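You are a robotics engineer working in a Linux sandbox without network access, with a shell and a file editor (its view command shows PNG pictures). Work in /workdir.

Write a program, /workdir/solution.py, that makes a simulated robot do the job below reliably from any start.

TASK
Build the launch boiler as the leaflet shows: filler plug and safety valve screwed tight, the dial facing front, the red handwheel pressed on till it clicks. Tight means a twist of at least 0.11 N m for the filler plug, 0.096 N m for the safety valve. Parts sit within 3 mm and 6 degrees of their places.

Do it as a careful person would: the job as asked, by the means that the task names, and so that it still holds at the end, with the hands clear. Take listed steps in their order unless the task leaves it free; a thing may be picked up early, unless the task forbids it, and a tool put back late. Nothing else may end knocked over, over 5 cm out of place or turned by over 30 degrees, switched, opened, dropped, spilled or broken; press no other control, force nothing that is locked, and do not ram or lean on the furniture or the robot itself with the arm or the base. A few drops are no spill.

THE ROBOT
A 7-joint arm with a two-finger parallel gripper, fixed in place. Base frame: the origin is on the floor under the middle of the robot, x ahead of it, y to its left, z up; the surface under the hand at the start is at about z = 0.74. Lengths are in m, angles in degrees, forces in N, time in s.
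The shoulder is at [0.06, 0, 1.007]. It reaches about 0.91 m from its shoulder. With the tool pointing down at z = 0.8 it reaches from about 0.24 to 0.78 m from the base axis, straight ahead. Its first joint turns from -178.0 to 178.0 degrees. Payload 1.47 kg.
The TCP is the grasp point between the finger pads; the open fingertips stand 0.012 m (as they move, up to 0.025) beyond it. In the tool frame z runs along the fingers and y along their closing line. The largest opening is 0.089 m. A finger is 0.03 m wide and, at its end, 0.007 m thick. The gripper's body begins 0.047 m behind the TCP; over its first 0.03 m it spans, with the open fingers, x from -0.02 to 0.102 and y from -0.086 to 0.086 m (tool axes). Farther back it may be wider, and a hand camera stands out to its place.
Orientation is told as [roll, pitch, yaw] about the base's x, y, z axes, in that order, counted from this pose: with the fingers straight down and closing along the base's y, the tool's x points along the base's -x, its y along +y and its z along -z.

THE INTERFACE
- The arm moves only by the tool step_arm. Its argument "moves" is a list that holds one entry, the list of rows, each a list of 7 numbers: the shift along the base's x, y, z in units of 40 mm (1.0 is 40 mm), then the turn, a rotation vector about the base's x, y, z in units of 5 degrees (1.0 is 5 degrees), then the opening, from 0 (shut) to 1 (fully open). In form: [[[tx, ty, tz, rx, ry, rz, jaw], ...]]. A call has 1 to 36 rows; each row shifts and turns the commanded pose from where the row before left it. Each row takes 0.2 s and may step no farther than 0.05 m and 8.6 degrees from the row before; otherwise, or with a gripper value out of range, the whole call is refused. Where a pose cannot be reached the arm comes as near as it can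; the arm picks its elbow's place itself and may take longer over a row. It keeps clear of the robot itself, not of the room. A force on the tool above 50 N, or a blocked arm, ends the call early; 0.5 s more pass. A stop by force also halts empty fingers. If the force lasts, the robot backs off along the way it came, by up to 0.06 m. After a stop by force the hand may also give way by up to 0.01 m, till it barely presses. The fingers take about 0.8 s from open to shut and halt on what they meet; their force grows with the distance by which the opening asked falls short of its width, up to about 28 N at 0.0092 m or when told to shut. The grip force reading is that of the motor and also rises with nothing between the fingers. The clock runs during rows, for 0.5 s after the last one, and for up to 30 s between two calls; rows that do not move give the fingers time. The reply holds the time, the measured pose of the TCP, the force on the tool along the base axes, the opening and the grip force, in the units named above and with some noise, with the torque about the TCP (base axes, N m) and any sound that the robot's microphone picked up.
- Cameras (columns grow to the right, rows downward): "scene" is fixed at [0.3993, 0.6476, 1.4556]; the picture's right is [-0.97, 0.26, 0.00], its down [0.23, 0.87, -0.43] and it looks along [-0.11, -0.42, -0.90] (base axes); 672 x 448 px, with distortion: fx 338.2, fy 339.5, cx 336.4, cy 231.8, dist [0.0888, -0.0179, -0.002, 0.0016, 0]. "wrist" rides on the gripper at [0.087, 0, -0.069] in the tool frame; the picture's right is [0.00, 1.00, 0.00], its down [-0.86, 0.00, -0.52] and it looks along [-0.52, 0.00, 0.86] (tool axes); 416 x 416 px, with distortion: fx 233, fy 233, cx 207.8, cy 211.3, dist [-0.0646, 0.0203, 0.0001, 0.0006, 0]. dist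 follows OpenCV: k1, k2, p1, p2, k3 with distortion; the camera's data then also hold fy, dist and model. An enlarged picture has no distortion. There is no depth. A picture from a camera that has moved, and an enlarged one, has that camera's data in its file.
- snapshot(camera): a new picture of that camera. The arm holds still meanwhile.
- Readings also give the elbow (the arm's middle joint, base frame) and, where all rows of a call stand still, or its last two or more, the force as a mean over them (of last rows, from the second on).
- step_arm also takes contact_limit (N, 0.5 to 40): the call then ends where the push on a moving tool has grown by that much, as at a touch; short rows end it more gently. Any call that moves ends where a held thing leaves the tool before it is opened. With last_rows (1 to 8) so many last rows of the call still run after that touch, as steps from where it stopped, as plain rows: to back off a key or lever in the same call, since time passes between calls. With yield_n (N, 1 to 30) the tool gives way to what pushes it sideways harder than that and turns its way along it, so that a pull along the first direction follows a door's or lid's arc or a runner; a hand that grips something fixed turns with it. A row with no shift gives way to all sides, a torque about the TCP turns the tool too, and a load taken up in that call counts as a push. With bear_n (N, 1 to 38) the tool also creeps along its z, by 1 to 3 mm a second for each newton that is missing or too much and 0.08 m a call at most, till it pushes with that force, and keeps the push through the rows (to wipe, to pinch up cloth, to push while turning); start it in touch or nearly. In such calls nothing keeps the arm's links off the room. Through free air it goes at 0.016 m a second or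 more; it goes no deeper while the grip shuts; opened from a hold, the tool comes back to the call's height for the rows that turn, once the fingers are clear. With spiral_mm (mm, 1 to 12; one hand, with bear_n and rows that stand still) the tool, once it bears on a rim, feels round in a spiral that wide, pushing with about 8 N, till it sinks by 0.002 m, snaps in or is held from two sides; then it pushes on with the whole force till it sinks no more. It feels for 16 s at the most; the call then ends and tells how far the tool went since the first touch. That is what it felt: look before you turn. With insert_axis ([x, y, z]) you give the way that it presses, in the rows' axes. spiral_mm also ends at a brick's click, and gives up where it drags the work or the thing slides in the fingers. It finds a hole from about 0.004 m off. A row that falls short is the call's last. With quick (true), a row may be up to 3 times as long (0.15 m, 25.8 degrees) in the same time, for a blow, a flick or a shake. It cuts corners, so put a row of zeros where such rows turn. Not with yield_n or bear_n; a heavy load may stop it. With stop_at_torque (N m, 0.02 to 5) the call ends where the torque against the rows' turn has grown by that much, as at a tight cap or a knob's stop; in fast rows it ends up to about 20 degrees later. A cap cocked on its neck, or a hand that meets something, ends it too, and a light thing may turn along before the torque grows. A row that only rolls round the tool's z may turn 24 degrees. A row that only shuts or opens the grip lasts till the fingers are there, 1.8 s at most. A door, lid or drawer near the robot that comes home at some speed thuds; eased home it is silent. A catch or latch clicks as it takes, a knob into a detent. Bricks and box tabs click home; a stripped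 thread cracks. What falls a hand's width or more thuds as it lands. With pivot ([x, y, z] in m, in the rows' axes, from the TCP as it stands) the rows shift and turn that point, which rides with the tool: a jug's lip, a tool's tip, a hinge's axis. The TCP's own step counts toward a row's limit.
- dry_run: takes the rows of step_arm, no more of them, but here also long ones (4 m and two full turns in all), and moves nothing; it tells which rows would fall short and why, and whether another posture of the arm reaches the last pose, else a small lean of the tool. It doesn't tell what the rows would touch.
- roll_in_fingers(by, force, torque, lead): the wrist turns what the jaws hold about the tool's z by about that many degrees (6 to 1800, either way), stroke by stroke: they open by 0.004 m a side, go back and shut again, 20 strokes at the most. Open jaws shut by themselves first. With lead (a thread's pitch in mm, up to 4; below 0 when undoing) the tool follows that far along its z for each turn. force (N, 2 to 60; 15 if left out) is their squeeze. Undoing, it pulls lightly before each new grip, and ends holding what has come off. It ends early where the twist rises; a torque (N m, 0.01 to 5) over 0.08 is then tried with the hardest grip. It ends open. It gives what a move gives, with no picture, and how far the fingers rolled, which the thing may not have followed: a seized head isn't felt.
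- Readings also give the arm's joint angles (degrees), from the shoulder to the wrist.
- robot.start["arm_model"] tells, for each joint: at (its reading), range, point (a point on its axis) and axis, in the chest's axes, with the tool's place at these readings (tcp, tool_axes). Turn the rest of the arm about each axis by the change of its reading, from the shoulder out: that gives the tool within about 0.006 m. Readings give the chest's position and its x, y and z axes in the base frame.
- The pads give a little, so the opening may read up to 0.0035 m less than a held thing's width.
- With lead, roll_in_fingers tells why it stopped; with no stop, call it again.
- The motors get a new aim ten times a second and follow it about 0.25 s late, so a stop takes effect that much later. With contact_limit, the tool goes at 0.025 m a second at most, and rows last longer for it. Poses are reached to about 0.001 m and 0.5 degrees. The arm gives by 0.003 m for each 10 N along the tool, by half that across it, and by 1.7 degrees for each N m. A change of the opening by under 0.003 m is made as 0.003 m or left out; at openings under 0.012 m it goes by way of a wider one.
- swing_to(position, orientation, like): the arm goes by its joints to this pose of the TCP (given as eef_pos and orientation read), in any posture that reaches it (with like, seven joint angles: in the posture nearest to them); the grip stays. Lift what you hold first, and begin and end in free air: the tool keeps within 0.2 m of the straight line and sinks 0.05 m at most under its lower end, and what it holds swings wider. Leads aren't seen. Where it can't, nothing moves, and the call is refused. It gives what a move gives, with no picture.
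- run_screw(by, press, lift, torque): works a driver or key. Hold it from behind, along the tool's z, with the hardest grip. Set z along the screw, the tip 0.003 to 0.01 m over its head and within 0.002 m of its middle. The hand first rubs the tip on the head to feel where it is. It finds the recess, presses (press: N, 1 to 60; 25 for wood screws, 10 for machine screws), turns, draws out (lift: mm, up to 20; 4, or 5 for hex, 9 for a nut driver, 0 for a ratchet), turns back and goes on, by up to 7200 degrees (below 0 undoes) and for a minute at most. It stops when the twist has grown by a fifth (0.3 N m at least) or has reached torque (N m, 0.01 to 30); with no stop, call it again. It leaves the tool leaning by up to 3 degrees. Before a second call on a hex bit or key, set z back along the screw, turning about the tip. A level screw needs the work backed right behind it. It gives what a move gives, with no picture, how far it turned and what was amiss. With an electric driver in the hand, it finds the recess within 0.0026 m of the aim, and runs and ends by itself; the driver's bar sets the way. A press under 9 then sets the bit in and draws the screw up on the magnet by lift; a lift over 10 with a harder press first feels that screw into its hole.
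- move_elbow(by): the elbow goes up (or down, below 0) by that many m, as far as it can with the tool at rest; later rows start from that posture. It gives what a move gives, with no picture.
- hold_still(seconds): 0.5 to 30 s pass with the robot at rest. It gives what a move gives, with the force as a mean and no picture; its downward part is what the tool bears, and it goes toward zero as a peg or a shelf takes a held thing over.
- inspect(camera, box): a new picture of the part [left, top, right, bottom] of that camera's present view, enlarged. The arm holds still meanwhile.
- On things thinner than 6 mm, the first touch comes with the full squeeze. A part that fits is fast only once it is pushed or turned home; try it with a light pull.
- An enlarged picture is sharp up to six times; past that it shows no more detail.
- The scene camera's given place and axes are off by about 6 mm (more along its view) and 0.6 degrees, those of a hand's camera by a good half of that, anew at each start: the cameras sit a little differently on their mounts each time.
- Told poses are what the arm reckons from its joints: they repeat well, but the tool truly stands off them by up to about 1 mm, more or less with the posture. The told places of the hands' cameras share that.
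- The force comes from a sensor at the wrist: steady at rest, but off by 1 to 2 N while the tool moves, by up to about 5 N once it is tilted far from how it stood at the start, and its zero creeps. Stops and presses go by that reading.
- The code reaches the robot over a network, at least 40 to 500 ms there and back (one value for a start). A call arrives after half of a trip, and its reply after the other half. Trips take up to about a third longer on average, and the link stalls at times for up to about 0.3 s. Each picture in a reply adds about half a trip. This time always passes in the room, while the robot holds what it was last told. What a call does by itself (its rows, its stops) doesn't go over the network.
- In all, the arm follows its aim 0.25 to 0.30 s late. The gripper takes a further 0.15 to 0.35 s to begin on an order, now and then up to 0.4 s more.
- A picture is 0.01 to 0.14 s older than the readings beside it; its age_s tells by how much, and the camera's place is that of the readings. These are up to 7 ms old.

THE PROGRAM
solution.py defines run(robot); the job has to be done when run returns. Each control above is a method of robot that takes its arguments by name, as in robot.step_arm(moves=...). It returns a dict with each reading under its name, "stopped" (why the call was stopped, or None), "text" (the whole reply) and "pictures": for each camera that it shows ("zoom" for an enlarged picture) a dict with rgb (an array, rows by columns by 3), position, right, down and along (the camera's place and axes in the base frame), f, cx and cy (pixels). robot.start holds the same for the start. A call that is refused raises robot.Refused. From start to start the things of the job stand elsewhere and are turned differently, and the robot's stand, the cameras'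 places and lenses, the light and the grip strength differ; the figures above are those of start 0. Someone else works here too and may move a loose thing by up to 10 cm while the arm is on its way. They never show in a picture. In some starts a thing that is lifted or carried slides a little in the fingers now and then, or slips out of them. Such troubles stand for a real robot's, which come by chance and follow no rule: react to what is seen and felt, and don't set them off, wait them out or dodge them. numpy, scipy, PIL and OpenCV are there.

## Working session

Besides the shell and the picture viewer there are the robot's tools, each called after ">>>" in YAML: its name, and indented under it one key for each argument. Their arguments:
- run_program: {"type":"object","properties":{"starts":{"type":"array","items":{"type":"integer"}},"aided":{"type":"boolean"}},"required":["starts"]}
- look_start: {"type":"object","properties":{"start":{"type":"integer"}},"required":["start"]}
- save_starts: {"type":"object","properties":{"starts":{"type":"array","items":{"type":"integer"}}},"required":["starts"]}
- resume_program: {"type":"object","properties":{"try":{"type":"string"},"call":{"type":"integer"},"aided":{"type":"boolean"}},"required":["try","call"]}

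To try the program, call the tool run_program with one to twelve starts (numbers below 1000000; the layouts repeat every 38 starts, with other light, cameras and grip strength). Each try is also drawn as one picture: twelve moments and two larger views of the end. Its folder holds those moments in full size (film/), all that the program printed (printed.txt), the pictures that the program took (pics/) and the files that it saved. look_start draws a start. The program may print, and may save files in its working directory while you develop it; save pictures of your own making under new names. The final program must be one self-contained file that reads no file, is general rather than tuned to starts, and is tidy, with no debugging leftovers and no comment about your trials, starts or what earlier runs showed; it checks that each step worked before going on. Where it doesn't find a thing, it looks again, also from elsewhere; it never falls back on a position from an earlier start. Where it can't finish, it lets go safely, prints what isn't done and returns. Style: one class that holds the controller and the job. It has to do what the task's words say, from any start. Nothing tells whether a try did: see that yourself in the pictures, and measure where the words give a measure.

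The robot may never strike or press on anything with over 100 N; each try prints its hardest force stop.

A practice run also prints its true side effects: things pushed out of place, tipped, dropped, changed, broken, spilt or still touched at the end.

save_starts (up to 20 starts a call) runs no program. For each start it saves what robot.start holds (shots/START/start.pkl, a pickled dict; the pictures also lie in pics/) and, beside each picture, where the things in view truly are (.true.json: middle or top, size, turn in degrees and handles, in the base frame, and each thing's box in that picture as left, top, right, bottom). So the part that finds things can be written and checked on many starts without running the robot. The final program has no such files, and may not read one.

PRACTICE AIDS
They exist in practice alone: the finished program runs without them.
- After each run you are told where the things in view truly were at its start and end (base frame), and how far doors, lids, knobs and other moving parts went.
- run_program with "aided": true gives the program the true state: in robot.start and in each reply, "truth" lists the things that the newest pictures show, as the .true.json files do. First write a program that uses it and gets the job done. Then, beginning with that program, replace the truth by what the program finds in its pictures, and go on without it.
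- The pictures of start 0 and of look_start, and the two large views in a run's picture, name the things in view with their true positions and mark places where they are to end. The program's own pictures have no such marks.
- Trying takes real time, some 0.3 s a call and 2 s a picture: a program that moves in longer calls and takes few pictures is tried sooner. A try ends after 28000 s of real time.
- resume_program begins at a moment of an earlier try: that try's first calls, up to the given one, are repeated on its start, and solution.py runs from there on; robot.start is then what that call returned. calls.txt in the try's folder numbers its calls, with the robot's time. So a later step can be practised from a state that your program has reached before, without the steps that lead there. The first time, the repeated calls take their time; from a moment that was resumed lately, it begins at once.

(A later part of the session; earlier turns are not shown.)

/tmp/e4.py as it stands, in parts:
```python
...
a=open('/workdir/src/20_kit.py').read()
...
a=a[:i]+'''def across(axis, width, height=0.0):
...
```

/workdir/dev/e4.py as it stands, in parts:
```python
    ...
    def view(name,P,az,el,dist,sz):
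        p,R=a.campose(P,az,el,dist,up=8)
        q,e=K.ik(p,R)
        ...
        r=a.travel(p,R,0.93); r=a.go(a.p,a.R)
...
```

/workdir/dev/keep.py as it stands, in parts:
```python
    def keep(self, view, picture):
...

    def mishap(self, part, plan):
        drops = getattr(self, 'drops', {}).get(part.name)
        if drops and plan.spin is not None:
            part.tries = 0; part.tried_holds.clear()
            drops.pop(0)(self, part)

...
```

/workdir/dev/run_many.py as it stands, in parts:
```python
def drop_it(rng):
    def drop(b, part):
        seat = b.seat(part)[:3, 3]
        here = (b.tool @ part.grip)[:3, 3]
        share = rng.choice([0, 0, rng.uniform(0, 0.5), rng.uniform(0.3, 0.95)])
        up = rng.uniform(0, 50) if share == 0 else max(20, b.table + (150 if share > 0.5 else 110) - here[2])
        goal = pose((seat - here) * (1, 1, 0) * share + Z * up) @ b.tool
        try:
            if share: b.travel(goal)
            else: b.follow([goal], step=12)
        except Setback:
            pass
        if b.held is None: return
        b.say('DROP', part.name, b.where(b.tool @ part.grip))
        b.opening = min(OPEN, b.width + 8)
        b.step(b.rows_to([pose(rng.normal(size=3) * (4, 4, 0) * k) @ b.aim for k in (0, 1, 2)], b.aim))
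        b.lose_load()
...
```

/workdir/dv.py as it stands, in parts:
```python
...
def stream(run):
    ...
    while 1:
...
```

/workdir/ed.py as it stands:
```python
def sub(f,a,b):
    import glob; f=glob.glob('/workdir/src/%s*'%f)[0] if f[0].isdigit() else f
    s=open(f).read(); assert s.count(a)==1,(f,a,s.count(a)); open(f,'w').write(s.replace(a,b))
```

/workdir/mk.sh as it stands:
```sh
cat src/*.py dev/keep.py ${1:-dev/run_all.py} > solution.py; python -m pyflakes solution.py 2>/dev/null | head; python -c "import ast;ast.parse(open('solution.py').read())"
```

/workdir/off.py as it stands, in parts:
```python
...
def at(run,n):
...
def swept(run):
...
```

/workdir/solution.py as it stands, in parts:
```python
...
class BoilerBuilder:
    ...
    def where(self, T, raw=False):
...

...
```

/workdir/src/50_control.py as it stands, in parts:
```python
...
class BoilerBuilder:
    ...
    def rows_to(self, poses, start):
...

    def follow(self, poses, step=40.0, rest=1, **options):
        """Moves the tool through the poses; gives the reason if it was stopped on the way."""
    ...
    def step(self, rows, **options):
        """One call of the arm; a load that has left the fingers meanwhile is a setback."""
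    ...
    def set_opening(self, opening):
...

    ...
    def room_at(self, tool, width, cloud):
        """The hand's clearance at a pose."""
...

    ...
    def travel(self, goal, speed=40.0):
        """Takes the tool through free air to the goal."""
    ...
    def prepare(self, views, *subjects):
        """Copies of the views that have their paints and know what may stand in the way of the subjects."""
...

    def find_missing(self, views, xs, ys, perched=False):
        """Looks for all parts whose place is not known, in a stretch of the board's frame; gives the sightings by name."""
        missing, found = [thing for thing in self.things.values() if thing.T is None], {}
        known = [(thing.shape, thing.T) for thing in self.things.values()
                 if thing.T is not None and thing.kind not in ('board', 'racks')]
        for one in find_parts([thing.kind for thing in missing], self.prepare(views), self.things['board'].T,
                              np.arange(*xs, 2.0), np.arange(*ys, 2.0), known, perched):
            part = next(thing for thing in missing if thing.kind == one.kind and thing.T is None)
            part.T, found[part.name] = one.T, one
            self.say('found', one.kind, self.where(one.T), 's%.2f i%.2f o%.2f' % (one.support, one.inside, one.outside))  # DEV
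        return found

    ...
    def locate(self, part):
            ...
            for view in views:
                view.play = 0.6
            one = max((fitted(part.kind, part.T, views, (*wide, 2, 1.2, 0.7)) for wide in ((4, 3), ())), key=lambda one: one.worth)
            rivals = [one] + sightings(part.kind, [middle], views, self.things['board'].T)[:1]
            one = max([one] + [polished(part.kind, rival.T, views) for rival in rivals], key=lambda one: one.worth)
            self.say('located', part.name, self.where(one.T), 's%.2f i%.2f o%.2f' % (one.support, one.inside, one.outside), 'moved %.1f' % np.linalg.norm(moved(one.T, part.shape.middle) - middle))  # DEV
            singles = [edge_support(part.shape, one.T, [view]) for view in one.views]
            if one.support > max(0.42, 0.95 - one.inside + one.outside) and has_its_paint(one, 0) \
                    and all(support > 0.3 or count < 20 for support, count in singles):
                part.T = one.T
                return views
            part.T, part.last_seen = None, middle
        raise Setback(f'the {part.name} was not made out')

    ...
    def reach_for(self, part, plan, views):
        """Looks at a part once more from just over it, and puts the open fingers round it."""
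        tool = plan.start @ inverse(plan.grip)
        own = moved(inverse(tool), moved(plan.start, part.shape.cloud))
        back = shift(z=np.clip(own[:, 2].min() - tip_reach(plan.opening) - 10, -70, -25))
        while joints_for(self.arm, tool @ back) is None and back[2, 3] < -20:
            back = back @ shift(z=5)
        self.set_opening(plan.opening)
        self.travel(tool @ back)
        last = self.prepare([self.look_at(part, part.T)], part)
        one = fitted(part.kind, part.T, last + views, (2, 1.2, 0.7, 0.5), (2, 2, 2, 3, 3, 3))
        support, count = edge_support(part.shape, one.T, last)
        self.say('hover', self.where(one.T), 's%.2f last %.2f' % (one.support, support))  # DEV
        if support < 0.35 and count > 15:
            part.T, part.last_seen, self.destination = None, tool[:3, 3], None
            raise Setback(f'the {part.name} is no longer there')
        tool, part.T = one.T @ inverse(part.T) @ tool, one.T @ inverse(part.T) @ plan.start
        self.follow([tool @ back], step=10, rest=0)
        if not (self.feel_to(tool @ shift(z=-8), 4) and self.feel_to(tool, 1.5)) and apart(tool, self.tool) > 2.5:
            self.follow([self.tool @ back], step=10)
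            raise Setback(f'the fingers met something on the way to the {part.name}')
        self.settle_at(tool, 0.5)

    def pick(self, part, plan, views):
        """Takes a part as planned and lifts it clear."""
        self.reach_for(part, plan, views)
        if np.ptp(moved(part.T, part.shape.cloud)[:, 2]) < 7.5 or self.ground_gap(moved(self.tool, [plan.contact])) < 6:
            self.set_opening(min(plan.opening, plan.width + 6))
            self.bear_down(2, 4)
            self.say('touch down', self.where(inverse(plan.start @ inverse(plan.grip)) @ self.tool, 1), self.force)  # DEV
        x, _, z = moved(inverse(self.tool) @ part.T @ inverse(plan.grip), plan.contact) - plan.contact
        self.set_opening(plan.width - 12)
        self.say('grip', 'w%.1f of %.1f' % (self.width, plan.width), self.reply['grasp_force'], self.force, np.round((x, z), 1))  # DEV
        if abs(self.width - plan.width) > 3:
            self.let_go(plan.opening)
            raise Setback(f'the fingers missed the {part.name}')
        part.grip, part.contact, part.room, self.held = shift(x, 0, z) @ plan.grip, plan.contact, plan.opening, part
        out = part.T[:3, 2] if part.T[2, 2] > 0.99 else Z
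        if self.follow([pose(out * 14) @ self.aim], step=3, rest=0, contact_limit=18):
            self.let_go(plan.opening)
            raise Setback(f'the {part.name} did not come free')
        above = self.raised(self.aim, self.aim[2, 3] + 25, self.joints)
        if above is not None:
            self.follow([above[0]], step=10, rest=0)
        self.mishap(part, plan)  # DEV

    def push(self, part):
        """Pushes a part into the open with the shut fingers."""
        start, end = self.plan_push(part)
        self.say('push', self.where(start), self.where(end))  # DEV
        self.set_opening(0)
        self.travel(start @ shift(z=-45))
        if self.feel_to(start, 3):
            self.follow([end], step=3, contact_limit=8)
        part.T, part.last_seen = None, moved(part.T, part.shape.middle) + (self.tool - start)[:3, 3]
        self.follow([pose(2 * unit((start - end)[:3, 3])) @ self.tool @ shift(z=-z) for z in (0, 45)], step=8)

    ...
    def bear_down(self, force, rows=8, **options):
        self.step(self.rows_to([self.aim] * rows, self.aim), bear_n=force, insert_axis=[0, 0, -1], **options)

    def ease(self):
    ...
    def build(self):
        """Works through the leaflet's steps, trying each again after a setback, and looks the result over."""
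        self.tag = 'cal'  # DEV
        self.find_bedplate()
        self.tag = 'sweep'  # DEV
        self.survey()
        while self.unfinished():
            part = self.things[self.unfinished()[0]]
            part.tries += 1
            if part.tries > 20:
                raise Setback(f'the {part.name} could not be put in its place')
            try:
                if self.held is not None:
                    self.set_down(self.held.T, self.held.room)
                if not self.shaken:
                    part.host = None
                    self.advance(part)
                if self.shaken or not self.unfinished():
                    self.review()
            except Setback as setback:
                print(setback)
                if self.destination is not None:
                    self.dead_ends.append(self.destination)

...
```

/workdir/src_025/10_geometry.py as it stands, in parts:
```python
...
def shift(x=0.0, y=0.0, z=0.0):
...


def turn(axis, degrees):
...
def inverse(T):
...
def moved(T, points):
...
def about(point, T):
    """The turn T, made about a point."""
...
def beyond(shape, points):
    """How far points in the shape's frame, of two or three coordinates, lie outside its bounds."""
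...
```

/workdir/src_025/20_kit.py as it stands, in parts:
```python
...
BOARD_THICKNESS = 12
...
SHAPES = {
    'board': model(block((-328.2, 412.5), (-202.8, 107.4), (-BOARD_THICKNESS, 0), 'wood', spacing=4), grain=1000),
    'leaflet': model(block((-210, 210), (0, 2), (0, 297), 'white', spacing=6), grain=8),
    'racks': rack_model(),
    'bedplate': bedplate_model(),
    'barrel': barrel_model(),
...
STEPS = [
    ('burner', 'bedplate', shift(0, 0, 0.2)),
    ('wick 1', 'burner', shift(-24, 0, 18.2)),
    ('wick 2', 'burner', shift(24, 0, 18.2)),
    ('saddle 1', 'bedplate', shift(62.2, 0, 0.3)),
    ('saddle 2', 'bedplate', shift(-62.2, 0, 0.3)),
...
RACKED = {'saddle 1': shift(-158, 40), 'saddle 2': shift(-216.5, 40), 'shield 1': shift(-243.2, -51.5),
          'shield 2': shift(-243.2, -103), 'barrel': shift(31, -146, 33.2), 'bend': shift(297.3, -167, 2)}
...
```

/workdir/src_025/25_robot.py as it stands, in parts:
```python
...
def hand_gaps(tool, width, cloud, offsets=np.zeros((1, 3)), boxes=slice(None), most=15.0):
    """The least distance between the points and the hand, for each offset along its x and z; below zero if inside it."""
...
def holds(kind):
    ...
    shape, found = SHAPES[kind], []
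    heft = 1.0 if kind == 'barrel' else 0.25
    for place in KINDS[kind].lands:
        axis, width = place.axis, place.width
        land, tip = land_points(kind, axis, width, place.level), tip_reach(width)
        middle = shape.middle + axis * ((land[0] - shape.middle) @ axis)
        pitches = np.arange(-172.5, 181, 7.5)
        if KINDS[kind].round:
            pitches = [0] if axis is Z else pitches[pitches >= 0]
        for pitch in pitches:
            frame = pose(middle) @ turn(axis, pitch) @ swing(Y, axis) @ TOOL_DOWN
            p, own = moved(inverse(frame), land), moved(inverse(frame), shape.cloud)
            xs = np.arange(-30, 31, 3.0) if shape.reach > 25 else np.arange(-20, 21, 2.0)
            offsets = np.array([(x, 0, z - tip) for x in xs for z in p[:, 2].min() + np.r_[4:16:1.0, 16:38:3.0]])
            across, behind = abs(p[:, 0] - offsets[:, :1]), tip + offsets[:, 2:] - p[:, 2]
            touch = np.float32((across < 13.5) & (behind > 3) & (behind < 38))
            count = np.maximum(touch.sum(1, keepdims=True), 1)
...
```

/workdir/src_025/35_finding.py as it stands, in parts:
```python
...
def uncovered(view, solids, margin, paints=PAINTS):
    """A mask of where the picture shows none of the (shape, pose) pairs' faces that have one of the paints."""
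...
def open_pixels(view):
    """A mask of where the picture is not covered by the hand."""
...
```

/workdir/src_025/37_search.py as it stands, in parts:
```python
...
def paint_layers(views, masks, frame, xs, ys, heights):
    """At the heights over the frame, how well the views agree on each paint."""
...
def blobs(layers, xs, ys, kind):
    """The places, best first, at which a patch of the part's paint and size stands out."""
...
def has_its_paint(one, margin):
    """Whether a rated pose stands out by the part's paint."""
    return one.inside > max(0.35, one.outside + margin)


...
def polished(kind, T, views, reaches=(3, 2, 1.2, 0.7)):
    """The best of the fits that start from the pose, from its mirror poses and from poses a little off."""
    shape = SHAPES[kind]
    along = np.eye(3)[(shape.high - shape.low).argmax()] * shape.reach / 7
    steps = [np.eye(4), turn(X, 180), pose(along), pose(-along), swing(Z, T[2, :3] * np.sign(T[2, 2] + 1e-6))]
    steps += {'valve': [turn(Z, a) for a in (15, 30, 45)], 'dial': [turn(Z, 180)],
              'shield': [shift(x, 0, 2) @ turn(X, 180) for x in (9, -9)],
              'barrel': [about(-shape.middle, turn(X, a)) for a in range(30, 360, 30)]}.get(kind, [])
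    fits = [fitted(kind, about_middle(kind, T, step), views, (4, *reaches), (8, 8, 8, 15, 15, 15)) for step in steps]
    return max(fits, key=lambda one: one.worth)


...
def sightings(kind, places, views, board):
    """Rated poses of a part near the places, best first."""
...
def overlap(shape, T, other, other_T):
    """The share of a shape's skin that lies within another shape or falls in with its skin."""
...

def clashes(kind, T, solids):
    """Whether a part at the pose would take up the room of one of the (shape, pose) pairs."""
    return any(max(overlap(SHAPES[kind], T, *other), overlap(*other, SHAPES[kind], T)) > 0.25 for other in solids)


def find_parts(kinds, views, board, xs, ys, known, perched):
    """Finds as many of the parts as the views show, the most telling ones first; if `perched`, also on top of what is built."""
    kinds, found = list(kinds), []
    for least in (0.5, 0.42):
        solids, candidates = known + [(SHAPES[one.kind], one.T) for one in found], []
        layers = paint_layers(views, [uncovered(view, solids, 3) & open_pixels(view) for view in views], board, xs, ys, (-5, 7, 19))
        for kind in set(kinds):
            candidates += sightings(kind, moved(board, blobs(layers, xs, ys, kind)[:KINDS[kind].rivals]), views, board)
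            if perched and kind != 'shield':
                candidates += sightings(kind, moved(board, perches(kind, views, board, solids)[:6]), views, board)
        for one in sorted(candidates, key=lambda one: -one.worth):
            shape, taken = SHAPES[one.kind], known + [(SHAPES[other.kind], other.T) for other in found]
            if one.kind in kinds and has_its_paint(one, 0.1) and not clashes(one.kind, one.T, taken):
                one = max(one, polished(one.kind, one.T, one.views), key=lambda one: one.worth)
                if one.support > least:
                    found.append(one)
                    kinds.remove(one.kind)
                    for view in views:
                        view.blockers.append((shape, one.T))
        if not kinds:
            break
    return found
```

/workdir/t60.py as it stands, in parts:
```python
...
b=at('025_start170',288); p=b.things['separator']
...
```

```bash
cd /workdir && cp -r src src_025_bak 2>/dev/null; python - <<'E'
from ed import sub
sub('37',"return one.inside > max(0.35, one.outside + margin)","return one.inside > max(0.35 if one.support < 0.7 else 0.18, one.outside + margin)")
sub('37',"""    steps += {'valve': [turn(Z, a) for a in (15, 30, 45)], 'dial': [turn(Z, 180)],
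""","""    steps += {'valve': [turn(Z, a) for a in (15, 30, 45)],
              'dial': [turn(Z, 180)] + [about(37 * Z - shape.middle, turn(Y, a)) for a in range(20, 360, 20)],
""")
sub('37','''def clashes(kind, T, solids):
    """Whether a part at the pose would take up the room of one of the (shape, pose) pairs."""
    return any(max(overlap(SHAPES[kind], T, *other), overlap(*other, SHAPES[kind], T)) > 0.25 for other in solids)
''','''def is_possible(one, board, solids):
    """Whether a part at a rated pose keeps out of the ground, the racks and the given (shape, pose) pairs."""
    own, points = (SHAPES[one.kind], one.T), moved(inverse(board) @ one.T, SHAPES[one.kind].cloud)
    heights = points[:, 2] + BOARD_THICKNESS * (beyond(SHAPES['board'], points[:, :2]) > -3)
    return -heights.min() < max(8, own[0].reach / 7) and all(max(overlap(*own, *other), overlap(*other, *own)) < 0.22
                                                             for other in solids + [(SHAPES['racks'], board)])
''')
sub('37',"and has_its_paint(one, 0.1) and not clashes(one.kind, one.T, taken):","and has_its_paint(one, 0.1) and is_possible(one, board, taken):")
sub('37',"                if one.support > least:\n","                if one.support > least and is_possible(one, board, taken):\n")
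sub('25',"pitches = [0] if axis is Z else","pitches = [0, 90] if axis is Z else")
sub('50','''        missing, found = [thing for thing in self.things.values() if thing.T is None], {}
        known = [(thing.shape, thing.T) for thing in self.things.values()
                 if thing.T is not None and thing.kind not in ('board', 'racks')]
        for one in find_parts([thing.kind for thing in missing], self.prepare(views), self.things['board'].T,
                              np.arange(*xs, 2.0), np.arange(*ys, 2.0), known, perched):
''','''        missing, found = [thing for thing in self.things.values() if thing.T is None], {}
        for one in find_parts([thing.kind for thing in missing], self.prepare(views), self.things['board'].T,
                              np.arange(*xs, 2.0), np.arange(*ys, 2.0), self.solids(), perched):
''')
sub('50','''    def find_missing(self, views''','''    def solids(self, but=None):
        """The (shape, pose) pairs of what is known to stand on the board and the table."""
        return [(thing.shape, thing.T) for thing in self.things.values()
                if thing.T is not None and thing is not but and thing.kind not in ('board', 'racks')]

    def find_missing(self, views''')
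sub('50','''                    and all(support > 0.3 or count < 20 for support, count in singles):
''','''                    and all(support > 0.3 or count < 20 for support, count in singles) \\
                    and is_possible(one, self.things['board'].T, self.solids(part)):
''')
sub('50','''        self.step(self.rows_to([self.aim] * rows, self.aim), bear_n=force, insert_axis=[0, 0, -1], **options)
''','''        reading = float(np.clip(force + self.unloaded[2], 1, 38))
        self.step(self.rows_to([self.aim] * rows, self.aim), bear_n=reading, insert_axis=[0, 0, -1], **options)
''')
sub('50','''            self.bear_down(2, 4)
''','''            self.bear_down(2, 4)
''')
sub('50','''        self.follow([tool @ back], step=10, rest=0)
        if not (self.feel_to''','''        self.follow([tool @ back], step=10, rest=3)
        self.unloaded = self.force
        if not (self.feel_to''')
sub('50','''            if all(self.room_at(T, 0, near) > 1.2 for T in path + lifted) and hand_gaps(start, 0, own)[0] > 1 \\
                    and self''','''            if hand_gaps(start, 0, own)[0] > 1 and min(hand_gaps(T, 0, own)[0] for T in path[1:5]) < -1.5 \\
                    and all(self.room_at(T, 0, near) > 1.2 for T in path + lifted) \\
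                    and self''')
sub('50','''        self.set_opening(0)
        self.travel(start @ shift(z=-45))
''','''        self.set_opening(0)
        self.travel(start @ shift(z=-45))
        self.dead_ends.append(start)
''')
sub('dev/run_many.py','''        except Setback:
            pass
        if b.held is None: return
''','''        except Setback:
            if b.held is None: raise
            if b.tool[2, 3] > b.table + 250: return
''')
E
grep -n "clashes" src/*.py; cat dev/run_drop.py | sed -n 1,20p; python t60.py | sed -n '1,8p;27,29p' | cut -c1-400
```

```text
def drop_it(rng):
    def drop(b, part):
        seat = b.seat(part)[:3, 3]
        here = (b.tool @ part.grip)[:3, 3]
        share = rng.choice([0, 0, rng.uniform(0, 0.5), rng.uniform(0.3, 0.95)])
        up = rng.uniform(0, 50) if share == 0 else max(20, b.table + (150 if share > 0.5 else 110) - here[2])
        goal = pose((seat - here) * (1, 1, 0) * share + Z * up) @ b.tool
        try:
            if share: b.travel(goal)
            else: b.follow([goal], step=12)
        except Setback:
            pass
        if b.held is None: return
        b.say('DROP', part.name, b.where(b.tool @ part.grip))
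        b.opening = min(OPEN, b.width + 8)
        b.step(b.rows_to([pose(rng.normal(size=3) * (4, 4, 0) * k) @ b.aim for k in (0, 1, 2)], b.aim))
        b.lose_load()
    return drop
[293.5  812.23 757.44] [-0.68  0.74 -0.  ] 739.7825513934201
(np.float64(0.23446144467358856), 62, 0, np.float64(1.0), array([ 0.52,  0.48, -0.71]), array([ 81.,  77.,  -7.,  40., -39.,  31.,  67.]), True, True)
(np.float64(0.23446144467359922), 62, 90, np.float64(1.0), array([ 0.52,  0.48, -0.71]), array([ 81.,  77.,  -7.,  40., -39.,  31.,  67.]), True, True)
(np.float64(0.26211940032368164), 62, 0, np.float64(1.0), array([ 0.52,  0.48, -0.71]), array([  80.,   76.,   -7.,   40.,  -38.,   33., -115.]), True, True)
(np.float64(0.26211940032368375), 62, 90, np.float64(1.0), array([ 0.52,  0.48, -0.71]), array([  80.,   76.,   -7.,   40.,  -38.,   33., -115.]), True, True)
(np.float64(0.7155315298539938), 62, 90, np.float64(1.78), array([ 0.64,  0.59, -0.5 ]), array([ 84.,  77., -15.,  46., -68.,  25., 100.]), True, True)
(np.float64(0.7155315298541819), 62, 0, np.float64(1.78), array([ 0.64,  0.59, -0.5 ]), array([ 84.,  77., -15.,  46., -68.,  25., 100.]), True, True)
(inf, 36, np.float64(105.0), np.float64(0.54), array([ 0.18,  0.52, -0.84]), array([ 75.,  76.,  -1.,  40.,  -3.,  31., -59.]), False, True)
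48
namespace(cost=np.float64(2.4597707221005987), start=array([[ -0.52,   0.52,  -0.68, 314.49],
       [ -0.48,   0.48,   0.74, 789.42],
```

```bash
cd /workdir && cat t40.py; cat > t61.py <<'E'
from off import *
import time
for run,ns in (('025_start173',(212,213)),('025_start173',(295,296)),('025_start173',(180,181))):
    b=at(run,ns[1]+1); p=b.things['dial']
    views=b.prepare([b.view(n) for n in ns],p)
    for v in views: v.play=0.6
    t=time.time()
    one=polished('dial',p.T,views); print(b.where(p.T),'->',b.where(one.T),'s%.2f i%.2f o%.2f'%(one.support,one.inside,one.outside),is_possible(one,b.things['board'].T,b.solids(p)),time.time()-t)
E
python t61.py
```

```text
import resource,tracemalloc
from off import *
def rss():
print('loaded',rss())
run=sys.argv[1]
f=open('runs/%s/log.pkl'%run,'rb'); ks=[]
while len(ks)<12:
    k=pickle.load(f)
    if k.get('tag')=='sweep': ks.append(k)
d=pickle.load(open('d0.pkl','rb')); d.update(lens=ks[0]['lens'],mount=ks[0]['mount']); b=blank(d)
for name in ('board','bedplate'): b.add(name,name,ks[0]['things'][name])
vs=[as_view(k) for k in ks]
for v in vs: del v.rgb
print([tuple(v.size) for v in vs],rss())
b.tool=ks[-1]['tool']; b.sweep=lambda: (vs[::2],vs[1::2]); b.locate=lambda p: print('locate',p.name)
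import dv; _s=sightings
def sightings(kind,*a):
    r=_s(kind,*a); print(kind,rss(),'%.0f'%time.process_time()); return r
dv.sightings=sightings; b.survey(); print(rss(),template.cache_info())
(-15.6 -54.4 7.8 | 86.5 -103.8 167.1) -> (-21.1 -126.8 15.3 | 98.1 95.2 6.9) s0.80 i0.78 o0.13 True 1.7219173908233643
(333.3 69.0 5.8 | 89.1 -134.4 135.6) -> (339.0 22.8 6.4 | 89.8 148.1 58.1) s0.84 i0.81 o0.01 True 1.7168986797332764
(299.4 -23.0 1.2 | 0.9 10.4 -0.0) -> (299.3 -22.9 1.1 | 1.0 8.0 -0.0) s0.90 i0.81 o0.06 True 1.6606698036193848
```

```bash
cd /workdir && cat > t62.py <<'E'
from off import *
import time,io,contextlib
for run in sys.argv[1:]:
    b,vs=swept(run); b.say=lambda *a:None; t=time.time()
    found=b.find_missing(vs,(-440,500),(-242,215))
    S=stream(run); k=next(k for k in S if 'picture' in k and k['tag'] not in('cal','sweep'))
    bad=[]
    for name,_,_ in STEPS:
        if name in RACKED: continue
        T=b.things[name].T; kind=name.rstrip(' 12'); m=SHAPES[kind].middle
        if T is None: bad.append(name+' missing'); continue
        d=min(np.linalg.norm(moved(T,m)-moved(U,m)) for n,U in k['things'].items() if U is not None and n.rstrip(' 12')==kind)
        if d>3: bad.append('%s %.0f'%(name,d))
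    print(run,'%.0fs'%(time.time()-t),bad,flush=True)
E
(python t62.py $(ls runs | grep -E '^025') > t62a.txt 2>&1 &  python t62.py $(ls runs | grep -E '^020') > t62b.txt 2>&1; wait); cat t62a.txt t62b.txt
```

```text
025_start167 50s []
025_start168 46s []
025_start169 45s ['dial 10']
025_start170 46s ['dial 6']
025_start171 44s []
025_start172 45s []
025_start173 39s ['dial 10']
025_start174 44s []
025_start175 48s []
025_start176 50s []
020_start115 44s ['dial 4']
020_start116 51s []
020_start117 43s []
020_start118 44s ['burner 13']
020_start119 43s []
020_start121 44s []
020_start131 68s []
020_start133 45s []
020_start134 43s []
020_start145 41s []
020_start146 39s ['dome 763', 'dial 4']
020_start149 34s ['dial 3']
```

```bash
cd /workdir && for r in 025_start169 025_start170 025_start173; do grep -E "(found|located) dial" runs/$r/log.txt | head -2 | cut -c1-150; done; grep -E "(found|located) burner" runs/020_start118/log.txt | head -3 | cut -c1-150;  grep -E "(found|located) dome" runs/020_start146/log.txt | head -3 | cut -c1-150
cat > t63.py <<'E'
from off import *
for run,kind in (('025_start169','dial'),('025_start170','dial'),('025_start173','dial'),('020_start118','burner'),('020_start146','dome')):
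    b,vs=swept(run); b.say=lambda *a: print(run,*a) if a[1]==kind else None
    b.find_missing(vs,(-440,500),(-242,215))
E
python t63.py
```

```text
[83 78s p25] found dial (311.2 -23.1 -5.7 | 11.6 175.0 0.4) s0.54 i0.75 o0.13
[92 134s p28] located dial (300.3 -21.2 0.4 | 0.1 78.4 -0.1) s0.88 i0.84 o0.12 moved 8.8
[83 83s p25] found dial (300.7 -22.1 -0.6 | 0.3 -80.3 0.7) s0.58 i0.80 o0.11
[976 1970s p204] located dial (299.3 -22.0 0.6 | 0.4 47.3 -0.0) s0.87 i0.79 o0.11 moved 1.8
[84 106s p25] found dial (304.1 -22.5 -3.0 | 2.8 -174.0 -179.8) s0.66 i0.75 o0.07
[930 2118s p181] located dial (299.4 -23.0 1.2 | 0.9 10.4 -0.0) s0.90 i0.81 o0.06 moved 5.2
[72 73s p25] found burner (-182.3 -191.7 0.9 | 3.1 100.4 -166.5) s0.52 i0.86 o0.01
[78 124s p28] located burner (-182.5 -189.7 -0.1 | 0.5 -79.9 -166.1) s0.81 i0.90 o0.03 moved 1.6
[72 86s p25] found dome (-382.1 27.9 -9.5 | 83.2 75.5 -2.8) s0.45 i0.96 o0.54
[634 1480s p125] located dome (-383.7 27.9 3.1 | 85.8 75.0 -7.7) s0.36 i0.93 o0.53 moved 11.7
[694 1543s p140] found dome (375.5 -109.0 1.1 | 0.3 173.3 45.6) s0.69 i0.88 o0.03
025_start169 found dial (319.7 -21.5 -2.9 | 25.2 -176.7 -179.3) s0.55 i0.74 o0.13
025_start170 found dial (310.7 -21.8 -3.9 | 13.1 -176.8 0.4) s0.53 i0.76 o0.13
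025_start173 found dial (294.9 -22.5 4.9 | 3.3 -1.1 0.0) s0.58 i0.74 o0.11
020_start118 found burner (-181.0 -181.1 34.5 | 147.0 -126.0 -177.0) s0.61 i0.86 o0.13
020_start146 found dome (371.6 -98.8 0.7 | 0.6 173.9 37.3) s0.65 i0.88 o0.07
```

```bash
cd /workdir && python - <<'E'
from ed import sub
sub('37',"turn(Y, a)) for a in range(20, 360, 20)],","turn(Y, a)) for a in range(20, 360, 20) if T[2, 2] < 0.9],")
E
cat > t63.py <<'E'
from off import *
import dv
b,vs=swept('020_start118'); B=b.things['board'].T
views=b.prepare(vs); xs,ys=np.arange(-440,500,2.0),np.arange(-242,215,2.0)
solids=b.solids()
layers = paint_layers(views, [uncovered(view, solids, 3) & open_pixels(view) for view in views], B, xs, ys, (-5, 7, 19))
c=sightings('burner', moved(B, blobs(layers, xs, ys, 'burner')[:6]), views, B)
for one in c[:5]:
    p=polished('burner',one.T,one.views)
    print(b.where(one.T),'s%.2f i%.2f o%.2f w%.0f'%(one.support,one.inside,one.outside,one.worth),is_possible(one,B,solids),'->',b.where(p.T),'s%.2f w%.0f'%(p.support,p.worth),is_possible(p,B,solids))
E
python t63.py
```

```text
(-180.5 -181.5 33.0 | 145.7 -127.6 -177.7) s0.61 i0.87 o0.14 w41 True -> (-181.0 -181.1 34.5 | 147.0 -126.0 -177.0) s0.61 w41 True
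(-177.4 -189.4 20.8 | 163.2 -174.7 7.9) s0.53 i0.84 o0.07 w36 False -> (-182.4 -192.3 15.7 | 178.3 81.7 13.8) s0.55 w46 False
(-186.8 -190.7 5.8 | 14.8 5.4 -171.3) s0.41 i0.84 o0.13 w36 True -> (-182.4 -191.0 0.5 | 0.8 -30.5 -167.8) s0.51 w82 True
(-394.7 69.3 26.6 | 145.2 -168.9 99.7) s0.33 i0.93 o0.84 w1 True -> (-395.8 70.0 25.4 | 139.6 -170.4 99.3) s0.38 w3 True
(-389.8 70.4 42.2 | 91.5 -173.8 97.5) s0.33 i0.98 o0.93 w1 True -> (-389.8 70.4 41.9 | 92.1 -174.0 97.7) s0.31 w1 True
```

```bash
cd /workdir && python - <<'E'
from ed import sub
sub('50',"if part.tries > 20:","if part.tries > 20 or part.searches > 14:")
sub('dev/keep.py',"part.tries = 0;","part.tries = part.searches = 0;")
E
cat dev/run_all.py mk.sh; sh mk.sh dev/run_all.py && python -c "import solution" && rm -rf src_025_bak && cp -r src src_026 && df -h /workdir | tail -1 && du -sh runs
```

```text
def run(robot):
    logged(robot, BoilerBuilder.build)
cat src/*.py dev/keep.py ${1:-dev/run_all.py} > solution.py; python -m pyflakes solution.py 2>/dev/null | head; python -c "import ast;ast.parse(open('solution.py').read())"
/dev/vda        252G   13G   69G  16% /
11G	runs
```

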